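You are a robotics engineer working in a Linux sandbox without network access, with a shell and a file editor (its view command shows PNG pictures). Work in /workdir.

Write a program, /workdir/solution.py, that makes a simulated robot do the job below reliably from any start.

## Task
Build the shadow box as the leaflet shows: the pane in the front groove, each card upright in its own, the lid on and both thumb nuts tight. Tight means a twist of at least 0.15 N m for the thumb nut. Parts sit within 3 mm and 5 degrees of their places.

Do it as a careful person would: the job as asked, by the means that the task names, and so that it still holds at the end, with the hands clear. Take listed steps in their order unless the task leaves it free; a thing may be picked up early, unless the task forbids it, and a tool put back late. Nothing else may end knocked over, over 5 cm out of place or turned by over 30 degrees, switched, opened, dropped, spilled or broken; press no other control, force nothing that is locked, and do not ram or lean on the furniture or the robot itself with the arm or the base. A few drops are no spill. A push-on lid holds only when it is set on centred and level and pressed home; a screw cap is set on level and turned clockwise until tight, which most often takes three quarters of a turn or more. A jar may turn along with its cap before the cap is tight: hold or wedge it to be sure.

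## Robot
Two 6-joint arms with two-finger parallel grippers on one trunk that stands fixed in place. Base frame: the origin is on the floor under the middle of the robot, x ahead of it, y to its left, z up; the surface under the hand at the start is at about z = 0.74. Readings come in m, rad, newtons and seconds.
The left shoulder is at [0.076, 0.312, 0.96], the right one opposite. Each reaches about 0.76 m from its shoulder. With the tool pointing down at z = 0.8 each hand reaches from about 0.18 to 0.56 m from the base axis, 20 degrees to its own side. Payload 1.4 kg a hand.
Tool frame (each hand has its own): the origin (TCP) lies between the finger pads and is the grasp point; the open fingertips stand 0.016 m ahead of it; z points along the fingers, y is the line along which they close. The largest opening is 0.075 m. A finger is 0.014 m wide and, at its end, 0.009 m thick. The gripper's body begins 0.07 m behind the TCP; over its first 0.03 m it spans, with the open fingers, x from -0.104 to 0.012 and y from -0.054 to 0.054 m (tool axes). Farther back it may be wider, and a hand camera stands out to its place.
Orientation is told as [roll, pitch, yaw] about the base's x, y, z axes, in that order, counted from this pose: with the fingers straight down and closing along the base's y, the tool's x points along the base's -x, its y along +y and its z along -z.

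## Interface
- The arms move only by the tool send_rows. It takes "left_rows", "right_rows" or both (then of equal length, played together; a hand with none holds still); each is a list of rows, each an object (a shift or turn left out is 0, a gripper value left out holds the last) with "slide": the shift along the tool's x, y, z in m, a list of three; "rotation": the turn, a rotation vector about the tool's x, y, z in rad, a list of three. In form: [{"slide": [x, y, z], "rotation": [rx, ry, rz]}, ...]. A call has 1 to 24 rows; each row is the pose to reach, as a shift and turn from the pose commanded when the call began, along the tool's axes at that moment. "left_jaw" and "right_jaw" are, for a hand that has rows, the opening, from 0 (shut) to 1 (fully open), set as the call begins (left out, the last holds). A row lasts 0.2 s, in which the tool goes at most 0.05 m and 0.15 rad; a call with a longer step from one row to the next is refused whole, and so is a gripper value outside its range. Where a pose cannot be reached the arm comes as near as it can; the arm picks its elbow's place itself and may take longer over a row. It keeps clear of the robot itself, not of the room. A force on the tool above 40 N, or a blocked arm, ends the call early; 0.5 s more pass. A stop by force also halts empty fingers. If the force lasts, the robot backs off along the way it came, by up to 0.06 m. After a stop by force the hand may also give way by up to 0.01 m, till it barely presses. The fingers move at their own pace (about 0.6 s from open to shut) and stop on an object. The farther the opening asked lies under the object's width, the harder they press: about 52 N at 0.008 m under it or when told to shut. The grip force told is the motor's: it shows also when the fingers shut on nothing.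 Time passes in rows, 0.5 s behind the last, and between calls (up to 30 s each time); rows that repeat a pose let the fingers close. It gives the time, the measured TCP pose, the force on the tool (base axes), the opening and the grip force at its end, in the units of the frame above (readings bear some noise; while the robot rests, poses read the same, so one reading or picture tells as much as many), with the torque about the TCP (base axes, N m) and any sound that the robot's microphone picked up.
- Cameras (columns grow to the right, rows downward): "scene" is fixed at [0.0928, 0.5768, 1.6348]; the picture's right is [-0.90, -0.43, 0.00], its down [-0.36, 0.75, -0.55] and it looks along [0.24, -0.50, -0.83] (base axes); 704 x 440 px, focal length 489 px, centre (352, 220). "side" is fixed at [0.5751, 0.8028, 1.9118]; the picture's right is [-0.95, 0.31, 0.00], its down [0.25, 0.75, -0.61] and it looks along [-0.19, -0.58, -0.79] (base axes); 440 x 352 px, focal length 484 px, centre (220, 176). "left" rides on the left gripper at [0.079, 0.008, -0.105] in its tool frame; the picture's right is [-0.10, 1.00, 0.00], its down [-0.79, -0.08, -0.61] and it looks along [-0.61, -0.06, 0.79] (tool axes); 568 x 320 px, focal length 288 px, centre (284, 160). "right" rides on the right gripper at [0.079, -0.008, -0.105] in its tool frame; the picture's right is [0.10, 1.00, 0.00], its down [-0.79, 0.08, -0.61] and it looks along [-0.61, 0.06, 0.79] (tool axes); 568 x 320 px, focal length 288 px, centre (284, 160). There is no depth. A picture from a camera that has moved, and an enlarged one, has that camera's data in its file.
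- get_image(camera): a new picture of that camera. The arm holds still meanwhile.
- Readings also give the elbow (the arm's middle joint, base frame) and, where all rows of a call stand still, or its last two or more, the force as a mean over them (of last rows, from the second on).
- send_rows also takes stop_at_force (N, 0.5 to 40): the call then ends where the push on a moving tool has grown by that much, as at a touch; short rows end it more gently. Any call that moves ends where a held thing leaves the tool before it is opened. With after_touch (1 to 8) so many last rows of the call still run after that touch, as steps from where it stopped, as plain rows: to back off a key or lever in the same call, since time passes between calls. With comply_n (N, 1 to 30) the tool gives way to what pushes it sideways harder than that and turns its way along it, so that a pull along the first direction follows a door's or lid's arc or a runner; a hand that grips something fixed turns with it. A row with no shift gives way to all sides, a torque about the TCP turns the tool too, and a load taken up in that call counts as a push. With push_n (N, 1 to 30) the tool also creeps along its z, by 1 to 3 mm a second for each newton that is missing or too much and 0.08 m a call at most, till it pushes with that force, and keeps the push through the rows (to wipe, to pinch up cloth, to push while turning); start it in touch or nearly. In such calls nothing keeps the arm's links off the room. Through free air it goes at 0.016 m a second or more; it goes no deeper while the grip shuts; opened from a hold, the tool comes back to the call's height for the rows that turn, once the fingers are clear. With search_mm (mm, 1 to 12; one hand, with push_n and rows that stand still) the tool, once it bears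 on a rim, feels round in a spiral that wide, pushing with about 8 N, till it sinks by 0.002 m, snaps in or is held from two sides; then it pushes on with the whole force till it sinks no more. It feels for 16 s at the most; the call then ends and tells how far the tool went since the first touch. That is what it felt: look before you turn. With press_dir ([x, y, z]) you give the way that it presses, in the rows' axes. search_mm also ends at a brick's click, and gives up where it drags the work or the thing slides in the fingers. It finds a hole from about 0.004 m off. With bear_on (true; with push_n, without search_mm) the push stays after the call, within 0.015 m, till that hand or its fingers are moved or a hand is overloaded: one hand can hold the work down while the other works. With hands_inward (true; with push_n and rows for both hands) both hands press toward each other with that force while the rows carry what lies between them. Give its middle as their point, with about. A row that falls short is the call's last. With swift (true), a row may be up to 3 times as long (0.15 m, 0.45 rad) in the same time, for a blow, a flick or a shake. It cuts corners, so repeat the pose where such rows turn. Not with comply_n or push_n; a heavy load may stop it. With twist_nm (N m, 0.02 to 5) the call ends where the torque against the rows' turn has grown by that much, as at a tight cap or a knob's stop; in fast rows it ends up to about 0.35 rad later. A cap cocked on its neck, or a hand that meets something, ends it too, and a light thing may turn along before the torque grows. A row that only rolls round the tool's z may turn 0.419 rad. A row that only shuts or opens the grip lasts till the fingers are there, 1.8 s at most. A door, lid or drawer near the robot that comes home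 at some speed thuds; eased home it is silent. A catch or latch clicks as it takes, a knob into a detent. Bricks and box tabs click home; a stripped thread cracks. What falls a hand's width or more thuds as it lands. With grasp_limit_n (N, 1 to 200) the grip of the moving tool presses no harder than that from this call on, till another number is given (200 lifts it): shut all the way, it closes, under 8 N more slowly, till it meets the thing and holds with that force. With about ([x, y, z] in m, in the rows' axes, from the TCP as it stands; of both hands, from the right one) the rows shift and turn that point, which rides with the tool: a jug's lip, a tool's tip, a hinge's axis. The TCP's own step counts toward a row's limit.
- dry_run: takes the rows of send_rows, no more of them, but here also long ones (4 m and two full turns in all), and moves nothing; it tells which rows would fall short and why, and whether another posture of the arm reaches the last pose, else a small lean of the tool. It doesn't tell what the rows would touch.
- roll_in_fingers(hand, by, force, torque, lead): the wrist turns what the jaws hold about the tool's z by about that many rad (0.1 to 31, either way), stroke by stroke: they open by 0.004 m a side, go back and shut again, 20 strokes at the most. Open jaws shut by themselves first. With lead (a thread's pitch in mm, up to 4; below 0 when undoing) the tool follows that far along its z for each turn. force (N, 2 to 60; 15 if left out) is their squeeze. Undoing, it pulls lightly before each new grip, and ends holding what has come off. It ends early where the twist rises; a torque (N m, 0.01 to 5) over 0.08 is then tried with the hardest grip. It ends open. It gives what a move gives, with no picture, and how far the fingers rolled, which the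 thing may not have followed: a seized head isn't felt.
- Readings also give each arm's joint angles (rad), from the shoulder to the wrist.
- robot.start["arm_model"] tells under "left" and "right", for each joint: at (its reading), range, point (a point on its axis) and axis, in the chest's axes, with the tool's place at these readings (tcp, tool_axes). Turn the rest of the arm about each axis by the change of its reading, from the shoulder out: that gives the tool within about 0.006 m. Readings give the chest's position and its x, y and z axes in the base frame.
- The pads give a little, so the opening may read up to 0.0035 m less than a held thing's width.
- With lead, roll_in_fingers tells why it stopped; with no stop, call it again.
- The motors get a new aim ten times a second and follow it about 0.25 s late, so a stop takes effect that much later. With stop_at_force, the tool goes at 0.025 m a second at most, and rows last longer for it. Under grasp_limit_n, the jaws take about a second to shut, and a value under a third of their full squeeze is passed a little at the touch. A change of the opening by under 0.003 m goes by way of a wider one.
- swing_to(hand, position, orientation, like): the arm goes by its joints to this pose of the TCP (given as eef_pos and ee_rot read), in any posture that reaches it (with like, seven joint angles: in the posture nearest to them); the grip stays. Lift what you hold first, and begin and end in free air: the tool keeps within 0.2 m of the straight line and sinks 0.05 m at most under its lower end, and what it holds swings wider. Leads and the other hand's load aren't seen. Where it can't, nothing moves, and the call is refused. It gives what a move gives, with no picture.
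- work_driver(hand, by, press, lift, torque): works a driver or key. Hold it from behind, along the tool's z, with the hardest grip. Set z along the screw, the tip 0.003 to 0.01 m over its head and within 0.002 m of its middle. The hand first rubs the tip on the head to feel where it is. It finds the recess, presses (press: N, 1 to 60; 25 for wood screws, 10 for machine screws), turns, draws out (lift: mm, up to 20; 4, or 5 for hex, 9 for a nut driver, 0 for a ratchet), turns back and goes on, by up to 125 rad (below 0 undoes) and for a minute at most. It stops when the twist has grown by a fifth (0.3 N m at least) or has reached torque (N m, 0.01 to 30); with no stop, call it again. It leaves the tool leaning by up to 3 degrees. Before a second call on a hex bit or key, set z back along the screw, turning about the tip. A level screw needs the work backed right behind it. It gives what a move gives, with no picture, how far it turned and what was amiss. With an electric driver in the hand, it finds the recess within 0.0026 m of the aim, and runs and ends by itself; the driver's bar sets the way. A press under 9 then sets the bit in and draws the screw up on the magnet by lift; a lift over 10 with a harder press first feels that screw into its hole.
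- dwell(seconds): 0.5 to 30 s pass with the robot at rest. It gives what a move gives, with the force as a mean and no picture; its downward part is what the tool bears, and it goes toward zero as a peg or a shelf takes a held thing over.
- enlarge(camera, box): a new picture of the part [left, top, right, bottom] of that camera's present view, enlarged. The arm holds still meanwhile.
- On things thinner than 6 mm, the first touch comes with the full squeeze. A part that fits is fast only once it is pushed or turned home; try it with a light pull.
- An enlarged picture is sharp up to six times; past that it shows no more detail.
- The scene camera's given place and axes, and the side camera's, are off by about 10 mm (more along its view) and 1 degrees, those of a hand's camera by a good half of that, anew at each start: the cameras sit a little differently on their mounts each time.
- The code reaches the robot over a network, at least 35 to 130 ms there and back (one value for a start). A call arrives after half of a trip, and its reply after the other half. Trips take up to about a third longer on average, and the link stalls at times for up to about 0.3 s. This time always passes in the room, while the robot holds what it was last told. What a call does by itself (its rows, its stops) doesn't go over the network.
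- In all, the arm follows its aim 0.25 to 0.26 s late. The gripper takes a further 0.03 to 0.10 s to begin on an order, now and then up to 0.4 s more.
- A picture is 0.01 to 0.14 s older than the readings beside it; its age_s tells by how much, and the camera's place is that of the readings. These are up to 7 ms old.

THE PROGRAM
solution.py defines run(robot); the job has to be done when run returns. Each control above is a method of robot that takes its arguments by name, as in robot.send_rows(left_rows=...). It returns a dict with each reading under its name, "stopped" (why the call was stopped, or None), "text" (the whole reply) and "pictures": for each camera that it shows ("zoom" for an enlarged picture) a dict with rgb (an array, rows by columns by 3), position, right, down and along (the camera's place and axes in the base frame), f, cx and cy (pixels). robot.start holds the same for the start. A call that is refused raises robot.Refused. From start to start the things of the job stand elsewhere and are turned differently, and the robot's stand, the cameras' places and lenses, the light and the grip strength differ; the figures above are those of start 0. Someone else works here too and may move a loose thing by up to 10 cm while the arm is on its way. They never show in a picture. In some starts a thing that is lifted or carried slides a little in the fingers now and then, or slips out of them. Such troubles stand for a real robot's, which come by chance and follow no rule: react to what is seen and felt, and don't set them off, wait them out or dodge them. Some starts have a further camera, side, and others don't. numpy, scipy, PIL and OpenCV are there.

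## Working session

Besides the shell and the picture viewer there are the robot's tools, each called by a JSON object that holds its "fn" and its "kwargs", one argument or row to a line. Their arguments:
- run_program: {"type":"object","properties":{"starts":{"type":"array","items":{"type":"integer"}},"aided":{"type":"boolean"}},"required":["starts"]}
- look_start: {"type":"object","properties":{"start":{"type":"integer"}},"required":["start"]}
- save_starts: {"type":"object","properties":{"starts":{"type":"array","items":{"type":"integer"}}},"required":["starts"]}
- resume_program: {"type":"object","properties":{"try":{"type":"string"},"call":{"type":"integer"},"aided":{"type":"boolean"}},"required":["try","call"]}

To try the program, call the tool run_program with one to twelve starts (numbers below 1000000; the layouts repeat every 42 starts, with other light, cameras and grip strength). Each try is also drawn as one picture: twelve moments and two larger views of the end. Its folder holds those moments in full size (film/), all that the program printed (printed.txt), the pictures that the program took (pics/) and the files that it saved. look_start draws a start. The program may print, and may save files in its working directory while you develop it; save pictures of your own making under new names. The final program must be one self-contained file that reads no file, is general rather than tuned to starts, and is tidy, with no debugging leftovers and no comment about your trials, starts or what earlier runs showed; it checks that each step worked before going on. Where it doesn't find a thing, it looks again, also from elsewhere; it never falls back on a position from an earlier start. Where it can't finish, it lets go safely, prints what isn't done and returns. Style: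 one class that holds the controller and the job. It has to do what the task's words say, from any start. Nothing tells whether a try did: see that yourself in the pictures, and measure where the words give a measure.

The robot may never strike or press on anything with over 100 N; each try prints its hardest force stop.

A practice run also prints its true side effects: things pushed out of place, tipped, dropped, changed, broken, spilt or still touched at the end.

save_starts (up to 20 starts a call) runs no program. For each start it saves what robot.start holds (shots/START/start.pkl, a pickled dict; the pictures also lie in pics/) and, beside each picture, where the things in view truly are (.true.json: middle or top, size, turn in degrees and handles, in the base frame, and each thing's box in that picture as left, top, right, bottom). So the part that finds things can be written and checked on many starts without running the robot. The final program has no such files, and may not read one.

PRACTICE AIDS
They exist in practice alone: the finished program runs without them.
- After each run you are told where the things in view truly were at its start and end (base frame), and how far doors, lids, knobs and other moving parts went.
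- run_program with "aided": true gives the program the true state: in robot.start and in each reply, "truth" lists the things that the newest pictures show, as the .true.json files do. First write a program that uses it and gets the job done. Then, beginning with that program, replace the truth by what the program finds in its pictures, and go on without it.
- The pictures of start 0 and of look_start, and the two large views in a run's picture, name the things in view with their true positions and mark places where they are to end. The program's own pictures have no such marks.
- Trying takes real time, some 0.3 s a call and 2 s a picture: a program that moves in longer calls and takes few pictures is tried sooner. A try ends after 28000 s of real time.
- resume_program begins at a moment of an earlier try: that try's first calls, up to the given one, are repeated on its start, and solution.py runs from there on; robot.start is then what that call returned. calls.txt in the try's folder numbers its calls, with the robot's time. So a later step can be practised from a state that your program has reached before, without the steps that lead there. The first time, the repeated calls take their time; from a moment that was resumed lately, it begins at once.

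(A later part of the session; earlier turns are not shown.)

```bash
cd /workdir && cat src/e_vision.py src/f_space.py src/g_motion.py
```

```text
# ---------------------------------------------------------------- pictures

def chroma(rgb):
    logs = np.log(np.asarray(rgb, np.float32) + 12)
    return logs[..., 0] - logs[..., 1], logs[..., 2] - logs[..., 1]


def white_balance(picture):
    """Channel gains that make the robot's dark parts grey."""
    rgb = cv2.blur(np.asarray(picture['rgb'], np.float32), (5, 5)).reshape(-1, 3)
    dark = rgb[(rgb.mean(1) > 25) & (rgb.mean(1) < 75) & (np.hypot(*chroma(rgb)) < 0.25)]
    return np.float32(np.median(dark[:, 1:2] / dark, axis=0)) if len(dark) > 100 else np.ones(3, np.float32)


def likeness(colour, rgb):
    """From 0 to 1: how well pixels suit a colour. An overexposed pixel may be further off in hue."""
    if colour is None:
        return np.ones(rgb.shape[:-1], np.float32)
    hue, leeway, palest, deepest, darkest, brightest = colour
    red, blue = chroma(rgb)
    off = abs(wrap(np.degrees(np.arctan2(blue, red)) - hue, 360))
    depth, level, glare = np.hypot(red, blue), rgb.mean(-1), np.clip(rgb.max(-1) - 220, 0, 25)
    room = [(leeway + glare - off) / 6, (depth - palest * (1 - glare / 80)) / 0.05, (deepest - depth) / 0.05,
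            (level - darkest) / 20, (brightest - level) / 20]
    return np.clip(np.min(room, axis=0) + 0.5, 0, 1)


def camera_pose(picture):
    pose = shift(*picture['position'])
    pose[:3, :3] = Rotation.from_matrix(np.array([picture['right'], picture['down'], picture['along']]).T).as_matrix()
    return pose


def make_view(picture, pose, gains):
    """A picture with its lens, its camera's pose, and the things that may block its sight."""
    image = cv2.GaussianBlur(np.asarray(picture['rgb'], np.float32) * gains, (0, 0), 0.7)
    return SimpleNamespace(image=image, pose=pose, f=picture['f'], blockers=[], size=np.array(image.shape[1::-1]),
                           layers={}, centre=np.array([picture['cx'], picture['cy']]) - 0.5)


def project(view, points):
    local = apply(inverse(view.pose), points)
    return local[..., :2] / np.maximum(local[..., 2:], 0.005) * view.f + view.centre


def rays(view, pixels):
    return np.c_[(pixels - view.centre) / view.f, np.ones(len(pixels))] @ view.pose[:3, :3].T


def in_frame(view, pixels, border=2):
    return ((pixels > border) & (pixels < view.size - 1 - border)).all(-1)


def sample(image, pixels):
    pixels = np.float32(pixels)
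    return cv2.remap(image, pixels[..., 0], pixels[..., 1], cv2.INTER_LINEAR, borderMode=cv2.BORDER_REPLICATE)


def covered(view, things):
    """One where the opaque ones of these (shape, pose) lie in the picture, zero elsewhere."""
    mask = np.zeros(view.image.shape[:2], np.float32)
    for shape, pose in things:
        for solid in shape.solids if shape.opaque else ():
            if (apply(inverse(view.pose) @ pose, solid)[:, 2] > 0.005).all():
                cv2.fillConvexPoly(mask, cv2.convexHull(np.int32(project(view, apply(pose, solid)).round())), 1)
    return mask


def colour_score(views, parts, poses, probes=48):
    """From 0 to 1 for each pose: how well the parts' colours fill their outlines and stay within them."""
    parts = [part for part in parts if part[0].opaque]
    within, around = np.zeros((2, len(poses), 2))
    for view in views:
        sight = 1 - covered(view, view.blockers)
        blur = 3 * MM * view.f / np.linalg.norm(poses[:, :3, 3].mean(0) - view.pose[:3, 3])
        cameras = np.float32((inverse(view.pose) @ poses)[:, :3])
        for shape, offset in parts:
            if shape.colour not in view.layers:
                view.layers[shape.colour] = cv2.GaussianBlur(likeness(shape.colour, view.image), (0, 0), blur)
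            layers = np.pad(np.dstack([view.layers[shape.colour] * sight, sight]), ((1, 1), (1, 1), (0, 0)))
            points = apply(offset, np.vstack([shape.inside[:probes], shape.outside[::48 // probes]]))
            for batch in (slice(first, first + 20000) for first in range(0, len(poses), 20000)):
                local = cameras[batch] @ np.float32(np.c_[points, np.ones(len(points))].T)
                pixels = local[:, :2] * (view.f / np.maximum(local[:, 2:], 0.005)) + np.float32(view.centre[:, None] + 1)
                found = sample(layers, pixels.swapaxes(1, 2))
                within[batch] += found[:, :probes].sum(1)
                around[batch] += found[:, probes:].sum(1)
    return within[:, 0] / (within[:, 1] + 0.4 * probes * len(parts) + 1e-9) * (1 - around[:, 0] / (around[:, 1] + 1))


def likely_poses(views, parts, poses, count):
    """The poses with the best colour scores; no two alike."""
    if len(poses) > 4000:
        poses = poses[np.argsort(-colour_score(views, parts, poses, 8))[:max(4000, len(poses) // 25)]]
    score, best = colour_score(views, parts, poses), []
    while len(best) < count and score.max() > 0:
        best.append(poses[score.argmax()])
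        near = np.linalg.norm(poses[:, :3, 3] - best[-1][:3, 3], axis=1) < 20 * MM
        score[near & (poses[:, :3, 0] @ best[-1][:3, 0] > 0.94)] = -1
    return best


def visible_edges(view, shape, pose, blockers, rough=False, limit=600):
    """The shape's edge points that the view shows (rough: on its silhouette), with their outward normals."""
    eye = view.pose[:3, 3]
    sight = apply(inverse(pose), eye) - shape.points
    faces = [(normals * sight).sum(1) > 0 for normals in (shape.first, shape.second)]
    outline = faces[0] != faces[1]
    index = np.flatnonzero(outline | (faces[0] & shape.sharp))
    index = index[in_frame(view, project(view, apply(pose, shape.points[index])))]
    points = shape.points[index]
    pixels = project(view, apply(pose, points))
    tangent = project(view, apply(pose, points + MM * shape.along[index])) - pixels
    normal = tangent[:, ::-1] * [1, -1] / np.maximum(np.linalg.norm(tangent, axis=1), 1e-9)[:, None]
    outward = project(view, apply(pose, points + MM * (shape.first + shape.second)[index])) - pixels
    normal *= np.where((outward * normal).sum(1) < 0, -1, 1)[:, None]
    column, row = np.clip(pixels + 2.5 * normal, 0, view.size - 1).round().astype(int).T
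    border = outline[index] & (covered(view, [(shape, pose)])[row, column] == 0)
    keep = np.flatnonzero(border | (not rough))
    for other, where in blockers:
        keep = keep[~hidden_by(other, where, eye, apply(pose, points[keep]))]
    if len(keep) > limit:
        keep = keep[np.linspace(0, len(keep) - 1, limit).astype(int)]
    return SimpleNamespace(points=points[keep], pixels=pixels[keep], normal=normal[keep], border=border[keep],
                           outline=outline[index][keep], length=np.linalg.norm(tangent[keep], axis=1))


def edge_candidates(view, shape, edges, reach):
    """For each edge point, offsets along its normal and how clear an edge of the shape lies there."""
    offsets = np.arange(-reach - 2.5, reach + 2.6, 0.5)
    line = edges.pixels[:, None] + offsets[None, :, None] * edges.normal[:, None]
    tangent = (edges.normal[:, ::-1] * [1, -1])[:, None]
    colours = sum(sample(view.image, line + k * tangent) for k in (-2, -1, 0, 1, 2)) / 5
    level = np.sqrt(colours[:, 1:-1].mean(-1) + 20) / 11
    slope = np.linalg.norm(colours[:, 2:] - colours[:, :-2], axis=-1) / level
    before, peak, after = slope[:, 3:-5], slope[:, 4:-4], slope[:, 5:-3]
    offsets = offsets[5:-5] + 0.25 * np.clip((before - after) / np.minimum(before + after - 2 * peak, -1e-6), -1, 1)
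    alike = likeness(shape.colour, colours)
    inner, outer = np.maximum(alike[:, :-10], alike[:, 2:-8]), alike[:, 10:]
    suits = np.where(edges.outline[:, None], inner, np.minimum(inner, outer))
    if shape.colour is not None:
        suits = np.where(edges.border[:, None], inner * (1 - 0.75 * np.minimum(outer, alike[:, 8:-2])), suits)
    clear = np.clip((peak - 1.5) / 5, 0, 1) * (peak > before) * (peak >= after) * suits
    return offsets, clear * (1 + 0.25 * np.log1p(peak / 10))


def fit(views, parts, pose, sigma, reaches=(6, 4, 3, 2), prior=None):
    """Moves the pose of a rigid group of (shape, offset) till its edges lie on those in the views.

    sigma: how far it may stray from the prior, along and about its own axes. reaches: how far
    edges are sought in each round, in pixels. Gives the pose, the share of the visible edge
    points that are matched, their number, and how firmly the pose is held (as a matrix root).
    """
    prior = pose if prior is None else prior
    stiffness = np.diag(1 / np.square(sigma))
    for reach in reaches:
        sets, placed = [], [(shape, pose @ offset) for shape, offset in parts]
        for view, (shape, offset) in itertools.product(views, parts):
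            edges = visible_edges(view, shape, pose @ offset, view.blockers + placed, reach > 3)
            if len(edges.points) > 3:
                edges.points = apply(offset, edges.points)
                sets.append((view, edges, *edge_candidates(view, shape, edges, reach)))
        if not sets:
            return SimpleNamespace(pose=pose, share=0.0, count=0, firm=np.sqrt(stiffness))
        for width in (0.7 * reach, 0.45 * reach, 0.3 * reach):
            normal_matrix, pull, matched = stiffness.copy(), stiffness @ step_between(pose, prior), []
            for view, edges, offsets, clear in sets:
                local = apply(inverse(view.pose) @ pose, edges.points)
                moved = ((project(view, apply(pose, edges.points)) - edges.pixels) * edges.normal).sum(1)
                miss = offsets - moved[:, None]
                merit = clear / (1 + np.square(miss / width)) ** 2
                best = merit.argmax(1)[:, None]
                weight, error = (np.take_along_axis(a, best, 1)[:, 0] for a in (merit, miss))
                slope = np.c_[edges.normal, -(edges.normal * local[:, :2]).sum(1) / local[:, 2]] * view.f / local[:, 2:]
                slope = slope @ view.pose[:3, :3].T @ pose[:3, :3]
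                rows = np.c_[slope, np.cross(edges.points, slope)]
                weight = weight / (2.0 * width) ** 2
                normal_matrix += rows.T @ (rows * weight[:, None])
                pull += rows.T @ (error * weight)
                matched.append((np.minimum(clear, 1) * np.exp(-0.5 * np.square(miss / 0.8))).max(1))
            pose = pose @ step_pose(np.linalg.solve(normal_matrix, pull))
    matched = np.concatenate(matched)
    spread = np.linalg.inv(normal_matrix) + np.diag(np.square([0.15 * MM] * 3 + [0.08 * DEG] * 3))
    return SimpleNamespace(pose=pose, share=matched.mean(), count=matched.sum(),
                           firm=np.linalg.inv(np.linalg.cholesky(spread)))


def reconcile(near, far):
    """The poses of two things on which two views agree best, given both fits in each; the far camera may be anywhere."""
    fits = [*near, *far]

    def poses(x):
        first, second, third = (found.pose @ step_pose(step) for found, step in zip(fits, x.reshape(3, 6)))
        return first, second, third, third @ inverse(first) @ second

    def misses(x):
        return np.concatenate([found.firm @ step_between(found.pose, pose) for found, pose in zip(fits, poses(x))])

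    return poses(least_squares(misses, np.zeros(18), x_scale=MM).x)[:2]


def best_of(fits):
    return max(fits, key=lambda found: found.count * found.share)


def trusted(found):
    return found.share > 0.33 and found.count > 18


# ---------------------------------------------------------------- free space

def slab(xs, ys, zs):
    return SAME, *np.array([xs, ys, zs]).T


def blocks_of(things):
    return [(pose, low, high) for shape, pose in things for low, high in shape.bounds]


def padded(blocks):
    return [(pose, low - 0.015, high + 0.015) for pose, low, high in blocks]


def moved_balls(pose, balls):
    centres = apply(pose, balls[:, :3])
    return np.concatenate([centres, np.broadcast_to(balls[:, 3:], centres.shape[:-1] + (1,))], -1)


def clearance(balls, blocks):
    """For each set of balls, the least distance to the blocks (below zero: inside one); 0.1 m at most."""
    least, balls = np.full(balls.shape[:-2], 0.1), np.float32(balls)
    for pose, low, high in blocks:
        local = (balls[..., :3] - np.float32(apply(pose, (low + high) / 2))) @ np.float32(pose[:3, :3])
        x, y, z = np.moveaxis(abs(local) - np.float32(high - low) / 2, -1, 0)
        outside = np.sqrt(np.maximum(x, 0) ** 2 + np.maximum(y, 0) ** 2 + np.maximum(z, 0) ** 2)
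        least = np.minimum(least, (outside + np.minimum(np.maximum(np.maximum(x, y), z), 0) - balls[..., 3]).min(-1))
    return least


def arm_balls(hand, joints, opening, load=()):
    links = link_poses(hand, joints)
    sets = [(links[link], shape.balls) for link, shape in ARM]
    sets += [(links[2] @ shift(y=side * opening / 2), balls) for side, balls in FINGER_BALLS.items()]
    sets += [(links[2] @ offset, shape.balls) for shape, offset in load]
    return np.concatenate([moved_balls(*pair) for pair in sets], -2)


JOINT_LEVERS = np.array([0.45, 0.5, 0.4, 0.27, 0.2, 0.14])
DETOURS = grid((0,), (0, -0.12, -0.26, -0.5), (-0.2, 0, 0.25), (-0.25, 0, 0.2), (0,), (0,))


def joint_line(start, goal, step):
    return np.linspace(start, goal, 2 + int(np.linalg.norm((goal - start) * JOINT_LEVERS) / step))


def find_route(start, goal, space, wanted=0.03):
    """Corners of a short way through joint space that keeps its distance; space gives that distance."""
    vias = np.vstack([end + DETOURS for end in (start, goal, (start + goal) / 2)])
    vias = vias[((vias > JOINT_LOW + 0.05) & (vias < JOINT_HIGH - 0.05)).all(1)]
    nodes = np.vstack([start, goal, vias[space(vias) > 0.4 * wanted]])
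    cost = np.linalg.norm((nodes[:, None] - nodes) * JOINT_LEVERS, axis=-1) + 0.03
    tried = set()
    while True:
        before, corners = dijkstra(cost, indices=0, return_predecessors=True)[1], [1]
        while corners[0]:
            corners.insert(0, before[corners[0]])
        fresh = [leg for leg in zip(corners, corners[1:]) if leg not in tried]
        if not fresh:
            return nodes[corners]
        for leg in fresh:
            room = space(joint_line(*nodes[list(leg)], 0.012))
            cost[leg] += 0.03 * np.sum(np.maximum(1 - room / wanted, 0) ** 2 + 30 * (room < 0))
            tried.add(leg)


# ---------------------------------------------------------------- the controller and the job

EASY, AMPLE = 0.12, 0.25
LIFT = shift(z=np.array([0, 0.032]))
UPRIGHT = np.array([30 * MM, 30 * MM, 3 * MM, 0.8 * DEG, 0.8 * DEG, 10 * DEG])
BETWEEN_HANDS = np.array([3 * MM] * 3 + [1 * DEG] * 3)
IN_FINGERS = np.array([6 * MM, 0.4 * MM, 6 * MM, 0.7 * DEG, 6 * DEG, 0.7 * DEG])
ON_SEAT = np.array([1.5 * MM, 1.5 * MM, 8 * MM, 1.5 * DEG, 3 * DEG, 1 * DEG])
ANY_WAY = np.array([20 * MM] * 3 + [5 * DEG] * 3)
# Where a hand looks over the table from: ahead, to its own side (m), its lean backward and its turn inward (degrees).
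OVERVIEWS = ((0.2, 0.2, 7, 0), (0.36, 0.2, -3, 0), (0.28, 0.3, 0, 70), (0.3, 0.12, 0, -60), (0.2, 0.1, 3, 0))


class Stuck(Exception):
    """A step that cannot be done as things stand."""


class Slipped(Stuck):
    """The held thing has left the fingers."""


class ShadowBoxBuilder:
    def __init__(self, robot):
        self.robot = robot
        self.now = robot.start
        self.offsets = {hand: np.zeros(6) for hand in SIDE}
        self.aim = {hand: self.joints(hand) for hand in SIDE}
        self.sag = {hand: np.zeros(6) for hand in SIDE}
        self.gains = {name: white_balance(picture) for name, picture in robot.start['pictures'].items()}
        self.mount = {hand: inverse(self.tool(hand)) @ camera_pose(robot.start['pictures'][hand]) for hand in SIDE}
        self.things, self.homes, self.taken_at, self.table_edge, self.done = {}, {}, {}, None, []
        self.room = [slab((-1, 2), (-2, 2), (0, TABLE)), slab((-0.2, 0.16), (-0.43, 0.43), (0, 0.865)),
                     slab((-0.2, 0.0), (-0.06, 0.06), (0, 2))]
        self.unseen = [slab((0, 2), (-2, 2), (0, 0.89)), slab((0.61, 2), (-2, 2), (0, 1.03)),
                       slab((-1, 2), (-2, -0.44), (0, 2))]

    # ------------------------------------------------------------ where things are

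    def put(self, name, pose, on=None, shape=None):
        """Notes a thing's pose, and the thing or hand that it rides on."""
        shape = shape or (self.things[name].shape if name in self.things else SHAPES[name])
        self.things[name] = SimpleNamespace(shape=shape, on=on, offset=inverse(self.pose(on)) @ pose)

    def pose(self, name):
        if name is None:
            return SAME
        if name in SIDE:
            return self.tool(name)
        return self.pose(self.things[name].on) @ self.things[name].offset

    def family(self, name):
        """A thing and all that rides on it."""
        riders = [rider for other, thing in self.things.items() if thing.on == name for rider in self.family(other)]
        return riders if name in SIDE else [name] + riders

    def free_hands(self):
        return [hand for hand in SIDE if not self.family(hand)]

    def parts(self, name):
        back = inverse(self.pose(name))
        return [(self.things[part].shape, back @ self.pose(part)) for part in self.family(name)]

    def placed(self, without=()):
        return [(thing.shape, self.pose(name)) for name, thing in self.things.items() if name not in without]

    def obstacles(self, without=()):
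        """Blocks round the room and the things, but for those named."""
        blocks = self.room + self.unseen + blocks_of(self.placed([*without, 'leaflet']))
        if 'leaflet' in self.things:
            board = self.pose('leaflet') @ turn(x=-20 * DEG)
            blocks.append((board, np.array([-0.28, -0.01, 0]), np.array([0.28, 0.2, 0.29])))
        return blocks

    # ------------------------------------------------------------ moving

    def joints(self, hand):
        return np.delete(self.now[hand + '_joint angles'], 2) + self.offsets[hand]

    def tool(self, hand):
        return link_poses(hand, self.joints(hand))[2]

    def opening(self, hand):
        return max(self.now[hand + '_grip_width'], 0.0)

    def arm(self, hand):
        return arm_parts(hand, self.joints(hand), self.opening(hand))

    def reach(self, hand, tools):
        """Joint angles for tool poses, and the room that the motors have left there."""
        joints, room = joints_for(hand, tools)
        motors = joints - self.offsets[hand]
        return joints, np.minimum(room + 0.05, np.minimum(motors - JOINT_LOW, JOINT_HIGH - motors).min(-1))

    def space(self, hand, opening=None, without=(), also=()):
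        """A function that tells the clearance of this arm and its load at given joint angles."""
        blocks = self.obstacles([*without, *self.family(hand)]) + list(also)
        blocks += padded(blocks_of(self.arm(OTHER[hand])))
        opening, load = self.opening(hand) if opening is None else opening, self.parts(hand)
        return lambda joints: clearance(arm_balls(hand, joints, opening, load), blocks)

    def play(self, hand, path, opening=None, **options):
        """Commands the arm along motor angles, one row for each. False if it was stopped."""
        motors = np.clip(path, JOINT_LOW + 0.004, JOINT_HIGH - 0.004)
        if opening is not None:
            options[hand + '_jaw'] = float(np.clip(opening / WIDEST, 0, 1))
        for first in range(0, len(motors), 24):
            origin = link_poses(hand, self.aim[hand])[2]
            steps = [step_between(origin, pose) for pose in link_poses(hand, motors[first:first + 24])[2]]
            options[hand + '_rows'] = [{'slide': s[:3].tolist(), 'rotation': s[3:].tolist()} for s in steps]
            self.now = self.robot.send_rows(**options)
            self.aim[hand] = motors[first:first + 24][-1]
            stopped = self.now['stopped'] or 'out of reach' in self.now['text']
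            if stopped or 'push_n' in options:
                self.aim[hand] = self.joints(hand) - self.offsets[hand]
            if self.family(hand) and ('left the tool' in self.now['text'] or self.opening(hand) < 0.7 * MM):
                name = self.family(hand)[0]
                self.put(name, self.pose(name))
                raise Slipped(f'the {name} slipped out of the {hand} hand')
            if stopped:
                return False
        self.sag[hand] += 0.35 * (self.aim[hand] + self.offsets[hand] - self.joints(hand) - self.sag[hand])
        return True

    def paced(self, hand, path, step):
        """Motor angles that take the soft arm along a dense path in joint space, in rows no longer than the step."""
        path = path - self.offsets[hand] + self.sag[hand]
        path += np.linspace(1, 0, len(path))[:, None] ** 2 * (self.aim[hand] - path[0])
        tools = link_poses(hand, path)[2]
        moves = inverse(tools[:-1]) @ tools[1:]
        lengths = np.maximum(np.linalg.norm(moves[:, :3, 3], axis=1) / step,
                             Rotation.from_matrix(moves[:, :3, :3]).magnitude() / min(0.125, 5 * step))
        way = np.r_[0, np.cumsum(lengths + 1e-9)]
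        marks = np.linspace(0, way[-1], 1 + int(np.ceil(way[-1])))[1:]
        return np.array([np.interp(marks, way, column) for column in path.T]).T

    def slide(self, hand, goal, step=0.015, **options):
        """Moves the tool straight to the goal."""
        path = joints_for(hand, along(self.tool(hand), goal, np.linspace(0, 1, 30)))[0]
        return self.play(hand, self.paced(hand, path, step), **options)

    def settle(self, hand, goal, within=1.5 * MM):
        """Corrects the aim till the soft arm rests at the goal."""
        for _ in range(4):
            distance, angle = gap(self.tool(hand), goal)
            if distance < within and angle < 7 * within:
                break
            if not self.slide(hand, goal):
                return False
        return True

    def travel(self, hand, goal, opening=None, step=0.035):
        """Takes the arm through free space to the tool pose."""
        joints, room = self.reach(hand, goal)
        if room < -0.05:
            raise Stuck(f'the {hand} arm cannot reach where it has to go')
        for _ in range(3):
            corners = find_route(self.joints(hand), joints, self.space(hand, max(opening or 0, self.opening(hand))))
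            path = np.vstack([joint_line(a, b, 0.004) for a, b in zip(corners, corners[1:])])
            if self.play(hand, self.paced(hand, path, step), opening) or gap(self.tool(hand), goal)[0] < 0.02:
                return
            self.rise(hand, 0.03)
        raise Stuck(f'the {hand} arm is blocked on its way')

    def raised(self, hand, tool, height):
        """The tool pose lifted straight up, as far toward that height as the arm reaches."""
        goals = shift(z=np.linspace(0, height, 25)) @ tool
        room = self.reach(hand, goals)[1]
        return goals[np.flatnonzero(room >= min(0.06, room[0]))[-1]]

    def rise(self, hand, height, **options):
        return self.slide(hand, self.raised(hand, self.tool(hand), height), **options)

    def set_jaws(self, hand, opening, **options):
        self.play(hand, [self.aim[hand]] * 3, opening, **options)

    def rest(self, hand):
        self.travel(hand, shift(0.25, -0.29 * SIDE[hand], 1.0) @ DOWN, None if self.family(hand) else WIDEST)
```

```bash
cd /workdir && cat src/h_sight.py src/i_plan.py
```

```text
    # ------------------------------------------------------------ seeing

    def look(self, hand, around=None):
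        """A view from the hand's camera, enlarged to just show the points, if any are given."""
        pose, lens = self.tool(hand) @ self.mount[hand], self.robot.start['pictures'][hand]
        size, scale = np.array(lens['rgb'].shape[1::-1]), 1.0
        if around is not None:
            whole = SimpleNamespace(pose=pose, f=lens['f'], centre=np.array([lens['cx'], lens['cy']]))
            pixels = np.clip(project(whole, around), 0, size)
            scale = max(((np.ptp(pixels, axis=0) + 24) / size).max(), 0.2)
        if scale > 0.85:
            reply = self.robot.get_image(camera=hand)
        else:
            corner = np.clip((pixels.min(0) + pixels.max(0) - size * scale) / 2, 0, size * (1 - scale))
            reply = self.robot.enlarge(camera=hand, box=np.r_[corner, corner + size * scale].tolist())
        view = make_view(*reply['pictures'].values(), pose, self.gains[hand])
        view.hand, view.motors, view.opening = hand, self.joints(hand) - self.offsets[hand], self.opening(hand)
        view.arms = [self.arm(hand)[2]] + self.arm(hand)[-2:] + self.arm(OTHER[hand])
        view.blockers = view.arms
        return view

    def corners(self, *names):
        return np.vstack([apply(self.pose(name), np.vstack(self.things[name].shape.solids)) for name in names])

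    def find(self, name, views, guesses, sigma=UPRIGHT, tries=3, parts=None):
        """The best fit of a thing and its riders to the views, begun at the likeliest of the guesses."""
        parts = parts or self.parts(name)
        parts = [part for part in parts if part[0].opaque] or parts
        for view in views:
            view.blockers = view.arms + self.placed(self.family(name))
        starts = likely_poses(views, parts, guesses, tries) if len(guesses) > tries and parts[0][0].opaque else guesses
        if not len(starts):
            return fit([], parts, guesses[0], sigma)
        pixel = np.median([np.linalg.norm(starts[0][:3, 3] - view.pose[:3, 3]) / view.f for view in views])
        first = np.clip((20 if sigma is ANY_WAY else 8) * MM / pixel, 6, 24)
        reaches = (*np.geomspace(first, 4, 3 + (first > 12)).round(), 3, 2)
        return best_of(fit(views, parts, start, sigma, reaches, level(start) if sigma is UPRIGHT else start)
                       for start in starts)

    def viewpoints(self, hand, target, also=(), wanted=0.04):
        """Free and reachable poses from which the hand's camera sees the point just past the fingers."""
        bearing, slant, distance, roll = grid(np.arange(0, 360, 15) * DEG, np.arange(12, 63, 10) * DEG,
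                                              (0.25, 0.31, 0.38, 0.46), np.arange(-30, 31, 15) * DEG).T
        sight = turn(z=bearing + np.pi / 2) @ turn(x=np.pi - slant)
        cameras = shift(*target) @ sight @ shift(z=-distance) @ turn(z=roll) @ turn(x=-14 * DEG)
        tools = cameras @ inverse(self.mount[hand])
        joints, room = self.reach(hand, tools)
        good = np.flatnonzero((room > 0.1) & (tools[:, 2, 2] < -0.7) & (abs(joints[:, 0] - 0.3) < 1.0))
        free = self.space(hand, WIDEST, also=also)(joints[good])
        good = good[free >= min(wanted, free.max(initial=0.01))]
        if not len(good):
            raise Stuck(f'the {hand} camera finds no place to look from')
        return SimpleNamespace(tools=tools[good], joints=joints[good], sight=sight[good, :3, 2], distance=distance[good])

    def look_from(self, hand, tool, around=None):
        self.travel(hand, tool, None if self.family(hand) else WIDEST)
        self.play(hand, [self.aim[hand]])
        return self.look(hand, around)

    def overview(self, hand, place):
        x, y, lean, inward = place
        return self.look_from(hand, standing(x, -y * SIDE[hand], inward * DEG * SIDE[hand], 1.0) @ DOWN @ turn(y=lean * DEG))

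    def table_poses(self, step=8 * MM, turns=np.arange(0, 360, 10) * DEG):
        return standing(*grid(np.arange(0.14, 0.66, step), np.arange(-0.54, 0.38, step), turns).T)

    def poses_near(self, pose, radius, step, turns):
        x, y, yaw = grid(*[np.arange(-radius, radius + step / 2, step)] * 2, turns).T
        return shift(x, y) @ pose @ turn(z=yaw)

    # ------------------------------------------------------------ calibration and survey

    def calibrate_mount(self, hand, views):
        """Finds how the camera sits on the hand from where it shows the open fingers."""
        own = [SimpleNamespace(**{**vars(view), 'pose': self.mount[hand], 'blockers': [(ARM[2][1], SAME)]})
               for view in views if view.hand == hand]
        parts = fingers(own[0].opening)
        start = likely_poses(own, parts, shift(*grid(*[np.arange(-15, 16, 2) * MM] * 3).T), 1)[0]
        found = fit(own, parts, start, [10 * MM] * 3 + [0.15 * DEG] * 3, (14, 9, 6, 4, 4), SAME)
        if found.share < 0.3:
            raise Stuck(f'the {hand} camera does not show the fingers')
        self.mount[hand] = inverse(found.pose) @ self.mount[hand]

    def aim_views(self, views):
        """Gives views the camera poses that follow from the calibration."""
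        for view in views:
            joints = view.motors + self.offsets[view.hand]
            view.pose = link_poses(view.hand, joints)[2] @ self.mount[view.hand]
            view.arms = view.arms[3:]
            own = arm_parts(view.hand, joints, view.opening)
            view.arms = [own[2]] + own[-2:] + view.arms

    def calibrate_joints(self, views, radius):
        """Finds each joint's offset, and the box, such that all views agree on where the box stands."""
        box, corners = self.pose('box'), grid((-0.089, 0.089), (-0.056, 0.056), (0, BOX_TOP * MM))
        guesses = self.poses_near(box, radius, radius / 8, np.arange(-8, 9, 4) * DEG)
        fits = [(view, best_of([self.find('box', [view], guesses, ANY_WAY, 2), self.find('box', [view], [box], ANY_WAY)]))
                for view in views]
        seen = [(view, project(view, apply(found.pose, corners))) for view, found in fits
                if found.share > 0.42 and found.count > 60]
        prior = np.r_[np.tile([0.8, 0.6, 0.6, 1.6, 1.5, 2.5], 2) * DEG, np.tile([0.6 * MM] * 3 + [0.25 * DEG] * 3, 2)]

        def unpack(x):
            offsets, mounts = (x[:24] * prior).reshape(2, 2, 6)
            return (dict(zip(SIDE, offsets)), {hand: self.mount[hand] @ step_pose(m) for hand, m in zip(SIDE, mounts)},
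                    box @ standing(x[24] * MM, x[25] * MM, x[26] * DEG, 0))

        def misses(x):
            offsets, mounts, pose = unpack(x)
            errors = []
            for view, pixels in seen:
                camera = link_poses(view.hand, view.motors + offsets[view.hand])[2] @ mounts[view.hand]
                errors.append(project(SimpleNamespace(pose=camera, f=view.f, centre=view.centre),
                                      apply(pose, corners)) - pixels)
            return np.reshape(errors, (-1, 16))

        x, weights = np.zeros(27), np.ones(len(seen))
        for scale in (8, 4, 2, 1.5):
            x = least_squares(lambda y: np.r_[(misses(y) * weights[:, None]).ravel(), y[:24], y[24:] / 50], x).x
            errors = np.sqrt(np.mean(misses(x) ** 2, axis=1))
            weights = 1 / (1 + (errors / scale) ** 2)
        self.offsets, self.mount, box = unpack(x)
        self.put('box', box)
        self.aim_views(views)
        return [view for (view, _), error in zip(seen, errors) if error < 2]

    def find_box(self, views):
        """A first idea of where the box stands, before the arms are calibrated."""
        parts = [(SHAPES['box'], SAME), (SHAPES['studs'], SAME)]
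        best = (0, None)
        for guess in likely_poses(views, parts[:1], self.table_poses(12 * MM, np.arange(0, 360, 15) * DEG), 6):
            near = self.poses_near(guess, 0.04, 8 * MM, np.arange(-10, 11, 5) * DEG)
            fits = [self.find('box', [view], near, ANY_WAY, 1, parts) for view in views]
            found = max(fits, key=lambda f: f.count * f.share ** 2)
            if found.share > 0.45:
                best = max(best, (sum(f.count * f.share ** 2 for f in fits), found.pose), key=lambda pair: pair[0])
        if best[1] is not None:
            self.put('box', level(best[1]))
            self.put('studs', self.pose('box'), 'box')

    def calibrate(self):
        """Looks at the box from many postures of each arm. Gives the views."""
        views = [self.overview(hand, OVERVIEWS[0]) for hand in SIDE]
        for place in OVERVIEWS[1:]:
            views += [self.overview(hand, place) for hand in SIDE]
            for hand in SIDE:
                self.calibrate_mount(hand, views)
            self.aim_views(views)
            self.find_box(views)
            if 'box' in self.things:
                break
        else:
            raise Stuck('the box was not found')
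        for _ in range(3):
            for hand in SIDE:
                self.rest(OTHER[hand])
                options = self.viewpoints(hand, apply(self.pose('box'), [0, 0, 0.07]))
                features = np.c_[options.joints * [1, 1, 1, 1, 1.5, 0.6], options.sight]
                chosen = spread_out(np.c_[features, 1e-9 * np.arange(len(features))], 6)[1:, -1] * 1e9
                for index in sorted(chosen.round().astype(int), key=lambda k: options.joints[k, 5]):
                    views.append(self.look_from(hand, options.tools[index]))
            self.calibrate_joints(views, 0.048)
            agreeing = [view.hand for view in self.calibrate_joints(views, 0.008)]
            if min(agreeing.count(hand) for hand in SIDE) >= 4:
                return views
        raise Stuck('the arms could not be calibrated on the box')

    def mat_edge(self, views, strips):
        """The index of the last of these rows of points that lies on the mat."""
        mat, seen = np.zeros(len(strips)), np.full(len(strips), 3.0)
        for view in views:
            pixels = project(view, strips)
            sight = in_frame(view, pixels) * (1 - sample(covered(view, view.arms + self.placed()), pixels))
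            mat += (likeness(MAT, sample(view.image, pixels)) * sight).sum(1)
            seen += sight.sum(1)
        return np.argmax(np.cumsum(mat / seen - 0.25))

    def find_room(self, views):
        """Finds the table's near edge, the wall beyond the mat's right edge, and the leaflet."""
        xs, ys = np.arange(0.28, 0.05, -0.01), np.arange(-0.38, -0.8, -0.01)
        across = grid(xs, np.arange(-0.35, 0.25, 0.02), (TABLE,)).reshape(len(xs), -1, 3)
        lengthwise = grid(np.arange(0.25, 0.56, 0.02), ys, (TABLE,)).reshape(-1, len(ys), 3).swapaxes(0, 1)
        self.table_edge = xs[self.mat_edge(views, across)]
        self.unseen = [slab((-1, 2), (-2, min(ys[self.mat_edge(views, lengthwise)] - 0.02, -0.44)), (0, 2))]
        guesses = grid(np.arange(0.54, 0.8, 0.008), np.arange(-0.35, 0.3, 0.015), np.arange(-105, -74, 3) * DEG)
        leaflet = likely_poses(views, [(SHAPES['leaflet'], SAME)], standing(*guesses.T), 1)
        if leaflet:
            self.put('leaflet', leaflet[0])
        else:
            self.unseen.append(slab((0.68, 2), (-2, 2), (0, 1.03)))

    def seek(self, name, views):
        """Seeks a thing on the table, clear of the others: round its last place if it had one, else everywhere."""
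        step, new = (4 if name in NUTS else 8) * MM, name not in self.things
        if new:
            shape, sheets = SHAPES[name.split()[-1]], HOLDERS.get(name, ())
            parts = [(shape, SAME)] + [(SHAPES[sheet], slot) for sheet, slot in zip(sheets, IN_SLOTS)]
            guesses = self.table_poses(step, np.arange(0, TURNS.get(name, 360), 9) * DEG)
        else:
            parts, turns = self.parts(name), np.arange(-63, 64, 9) * (name not in NUTS)
            guesses = self.poses_near(level(self.pose(name)), 0.136, step, np.unique(turns) * DEG)
        taken, middle = blocks_of(self.placed(self.family(name))), np.array([[0, 0, 0.003, 0.013]])
        found = self.find(name, views, guesses[clearance(moved_balls(guesses, middle), taken) > 0], parts=parts)
        alone = best_of(self.find(name, [view], [found.pose], BETWEEN_HANDS, parts=parts) for view in views)
        if not trusted(alone) or colour_score(views, parts, found.pose[None])[0] < 0.2:
            return False
        if new or gap(found.pose, self.pose(name))[0] > 0.025:
            self.homes[name] = level(found.pose)
        self.put(name, found.pose, shape=parts[0][0])
        for sheet, slot in zip(HOLDERS.get(name, ()) * new, IN_SLOTS):
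            self.put(sheet, found.pose @ slot, name)
        return True

    def refind(self, name, views):
        """The best fit of a thing that stands on the table, near where it is thought to be."""
        found = self.find(name, views, [self.pose(name)])
        if found.share < 0.45:
            near = self.poses_near(self.pose(name), 40 * MM, 4 * MM, np.arange(-9, 10, 3) * DEG * (name not in NUTS))
            found = best_of([found, self.find(name, views, near, tries=2)])
        return found

    def locate(self, name, views):
        """Corrects the pose of a thing that stands on the table. False if the views do not show it."""
        found = self.refind(name, views)
        if trusted(found):
            self.put(name, found.pose)
        return trusted(found) or self.seek(name, views)

    def hunt(self, name):
        """Looks for a thing that has left its place, from one overview after another."""
        views = []
        for place in OVERVIEWS:
            views += [self.overview(hand, place) for hand in self.free_hands()]
            if self.seek(name, views):
                return
        raise Stuck(f'the {name} was not found again')

    def survey(self):
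        """Calibrates the arms and finds everything."""
        views, missing = self.calibrate(), [*HOLDERS, 'lid', *NUTS]
        fresh = views[:4]
        for place in (*OVERVIEWS[2:], None):
            missing = [name for name in missing if not self.seek(name, views if name in NUTS else fresh)]
            if not missing:
                return self.find_room(views)
            if place:
                views += [self.overview(hand, place) for hand in SIDE]
                fresh += views[-2:]
        raise Stuck('not found: ' + ', '.join(missing))

    # ------------------------------------------------------------ planning

    def ease(self, hand, poses, moves, grips):
        """For each pose of a thing and each grip, the least room that the arm has in these moves of the thing."""
        rooms = [self.reach(hand, (poses @ move)[..., None, :, :] @ grips)[1] for move in moves]
        return np.minimum(np.min(rooms, axis=0), AMPLE)

    def pick_merits(self, hand, name):
        """How well each grip suits for taking the thing when its turn has come, the box aside."""
        kind, pose = KINDS[name], self.pose(name)
        balls = arm_balls(hand, joints_for(hand, pose @ kind.grips)[0], kind.opening)
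        free = clearance(balls, self.obstacles([*self.family('box'), *STEPS[:STEPS.index(name) + 1]])[1:])
        return np.minimum(self.ease(hand, pose, LIFT, kind.grips), 20 * free) + 0.05

    def merits(self, hand, name, boxes, picks):
        """For each pose of the box, seat and grip: how well the hand can bring the thing to that seat."""
        kind, usable = KINDS[name], np.flatnonzero(picks > 0.02)
        balls = arm_balls(hand, joints_for(hand, self.pose(name) @ kind.grips[usable])[0], kind.opening)
        in_box = moved_balls(inverse(boxes), balls.reshape(-1, 4)).reshape(len(boxes), *balls.shape)
        taking = np.minimum(picks[usable], 20 * clearance(in_box, [BOX_BLOCK]) + 0.05)
        grips = kind.grips[:1] if name in NUTS else kind.grips[usable]
        placing = self.ease(hand, boxes[:, None] @ kind.seats, kind.moves, grips)
        merits = np.full((len(boxes), len(kind.seats), len(picks)), -1.0, np.float32)
        merits[..., usable] = np.minimum(placing, taking[:, None]) - kind.awkward[usable]
        return merits

    def options(self, name):
        """For each hand, seat and grip: how well the thing can be brought to its place as things stand."""
        return np.array([self.merits(hand, name, self.pose('box')[None], self.pick_merits(hand, name))[0] for hand in SIDE])

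    def choose(self, name, failures):
        """The best hand and grip for a thing, and the seats open to it. A nut leaves the other one a stud that suits."""
        table, seats = self.options(name), KINDS[name].seats
        if name in NUTS:
            ends = seats[:, 0, 3] > 0
            if name == NUTS[0]:
                second = self.options(NUTS[1])
                end = max((False, True), key=lambda e: min(table[:, ends == e].max(), second[:, ends != e].max() + 0.02))
            else:
                end = self.things[NUTS[0]].offset[0, 3] < 0
            table, seats = table[:, ends == end], seats[ends == end]
        if table.max() < -0.05:
            raise Stuck(f'the {name} or its place is out of reach')
        for hand, grip in failures:
            table[list(SIDE).index(hand), :, [gap(grip, other)[1] < 0.1 for other in KINDS[name].grips]] -= 0.08
        hand, _, grip = np.unravel_index(table.argmax(), table.shape)
        return list(SIDE)[hand], KINDS[name].grips[grip], seats

    def box_merits(self, boxes):
        """How well all that is still to be done can be done with the box at these poses."""
        tasks = {}
        for name in STEPS[len(self.done):]:
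            picks = {hand: self.pick_merits(hand, name) for hand in SIDE}
            short = max(EASY + 0.05 - max(map(np.max, picks.values())), 0)
            best = np.max([self.merits(hand, name, boxes, picks[hand] + short).max(2) for hand in SIDE], axis=0)
            tasks[name] = best.reshape(len(boxes), 2, -1).max(2)
        nuts = [tasks.pop(name) for name in NUTS if name in tasks]
        merits = [task.max(1) for task in tasks.values()] + [np.minimum(nuts[0], nuts[-1][:, ::-1]).max(1)]
        return 0.8 * np.min(merits, axis=0) + 0.2 * np.mean(merits, axis=0)

    def holder_merits(self, name, poses):
        """How well the farthest sheet can be lifted from the holder at these poses."""
        sheet = [sheet for sheet in HOLDERS[name] if self.things[sheet].on == name][-1]
        kind, places = KINDS[sheet], poses @ self.things[sheet].offset
        return np.max([(self.ease(hand, places, LIFT, kind.grips) - kind.awkward).max(1) for hand in SIDE], axis=0) + 0.05

    def plan_shove(self, name, targets, merits_of):
        """The hand, grip and target with which sliding a thing over the table gains the most; None if it gains nothing."""
        kind, start, blocks = KINDS[name], level(self.pose(name)), self.obstacles(self.family(name))[1:]
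        points = np.vstack([apply(offset, shape.points) for shape, offset in self.parts(name)])
        outline = np.c_[spread_out(points * [1, 1, 0.2], 150) * [1, 1, 5], np.zeros(150)]
        margin = min(12 * MM, clearance(moved_balls(start, outline), blocks) - 2 * MM)
        there = moved_balls(targets, outline)
        targets = targets[(clearance(there, blocks) > margin) & (there[..., 0].min(1) > self.table_edge - 0.01)]
        effort = np.linalg.norm(targets[:, :3, 3] - start[:3, 3], axis=1) + 0.06 * abs(wrap(yaw_of(targets) - yaw_of(start)))
        gains = merits_of(targets) - merits_of(start[None]) - 0.15 * effort
        for index in np.argsort(-gains)[:(gains > 0.01).sum()]:
            way = along(start, targets[index], np.linspace(0, 1, 12))
            if clearance(moved_balls(way, outline), blocks).min() < margin:
                continue
            options = []
            for hand in self.free_hands():
                merits = np.minimum(self.ease(hand, way, LIFT[:1], kind.grips).min(0),
                                    self.ease(hand, start, LIFT, kind.grips)) - kind.awkward
                for grip in np.argsort(-merits)[:min((merits > 0.03).sum(), 6)]:
                    joints = joints_for(hand, way @ kind.grips[grip])[0]
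                    if abs(np.diff(joints, axis=0)).max() < 0.5 and clearance(arm_balls(hand, joints, kind.opening), blocks).min() > 0.01:
                        options.append((merits[grip], hand, grip))
            if options:
                _, hand, grip = max(options)
                return hand, kind.grips[grip], targets[index]
        return None

    def plan_box(self):
        if not self.done and self.box_merits(self.pose('box')[None])[0] < EASY:
            places = grid(np.arange(0.26, 0.47, 0.02), np.arange(-0.18, 0.11, 0.02), np.arange(0, 360, 15) * DEG)
            return self.plan_shove('box', standing(*places.T), self.box_merits)
        return None

    def plan_holder(self, name):
        if self.family(name)[1:] and self.holder_merits(name, self.pose(name)[None])[0] < (0.03 if self.done else EASY):
            targets = self.poses_near(self.homes[name], 0.044, 5.5 * MM, np.linspace(-25, 25, 11) * DEG)
            targets = targets[np.linalg.norm(targets[:, :3, 3] - self.homes[name][:3, 3], axis=1) < 44.5 * MM]
            return self.plan_shove(name, targets, lambda poses: self.holder_merits(name, poses))
        return None
```

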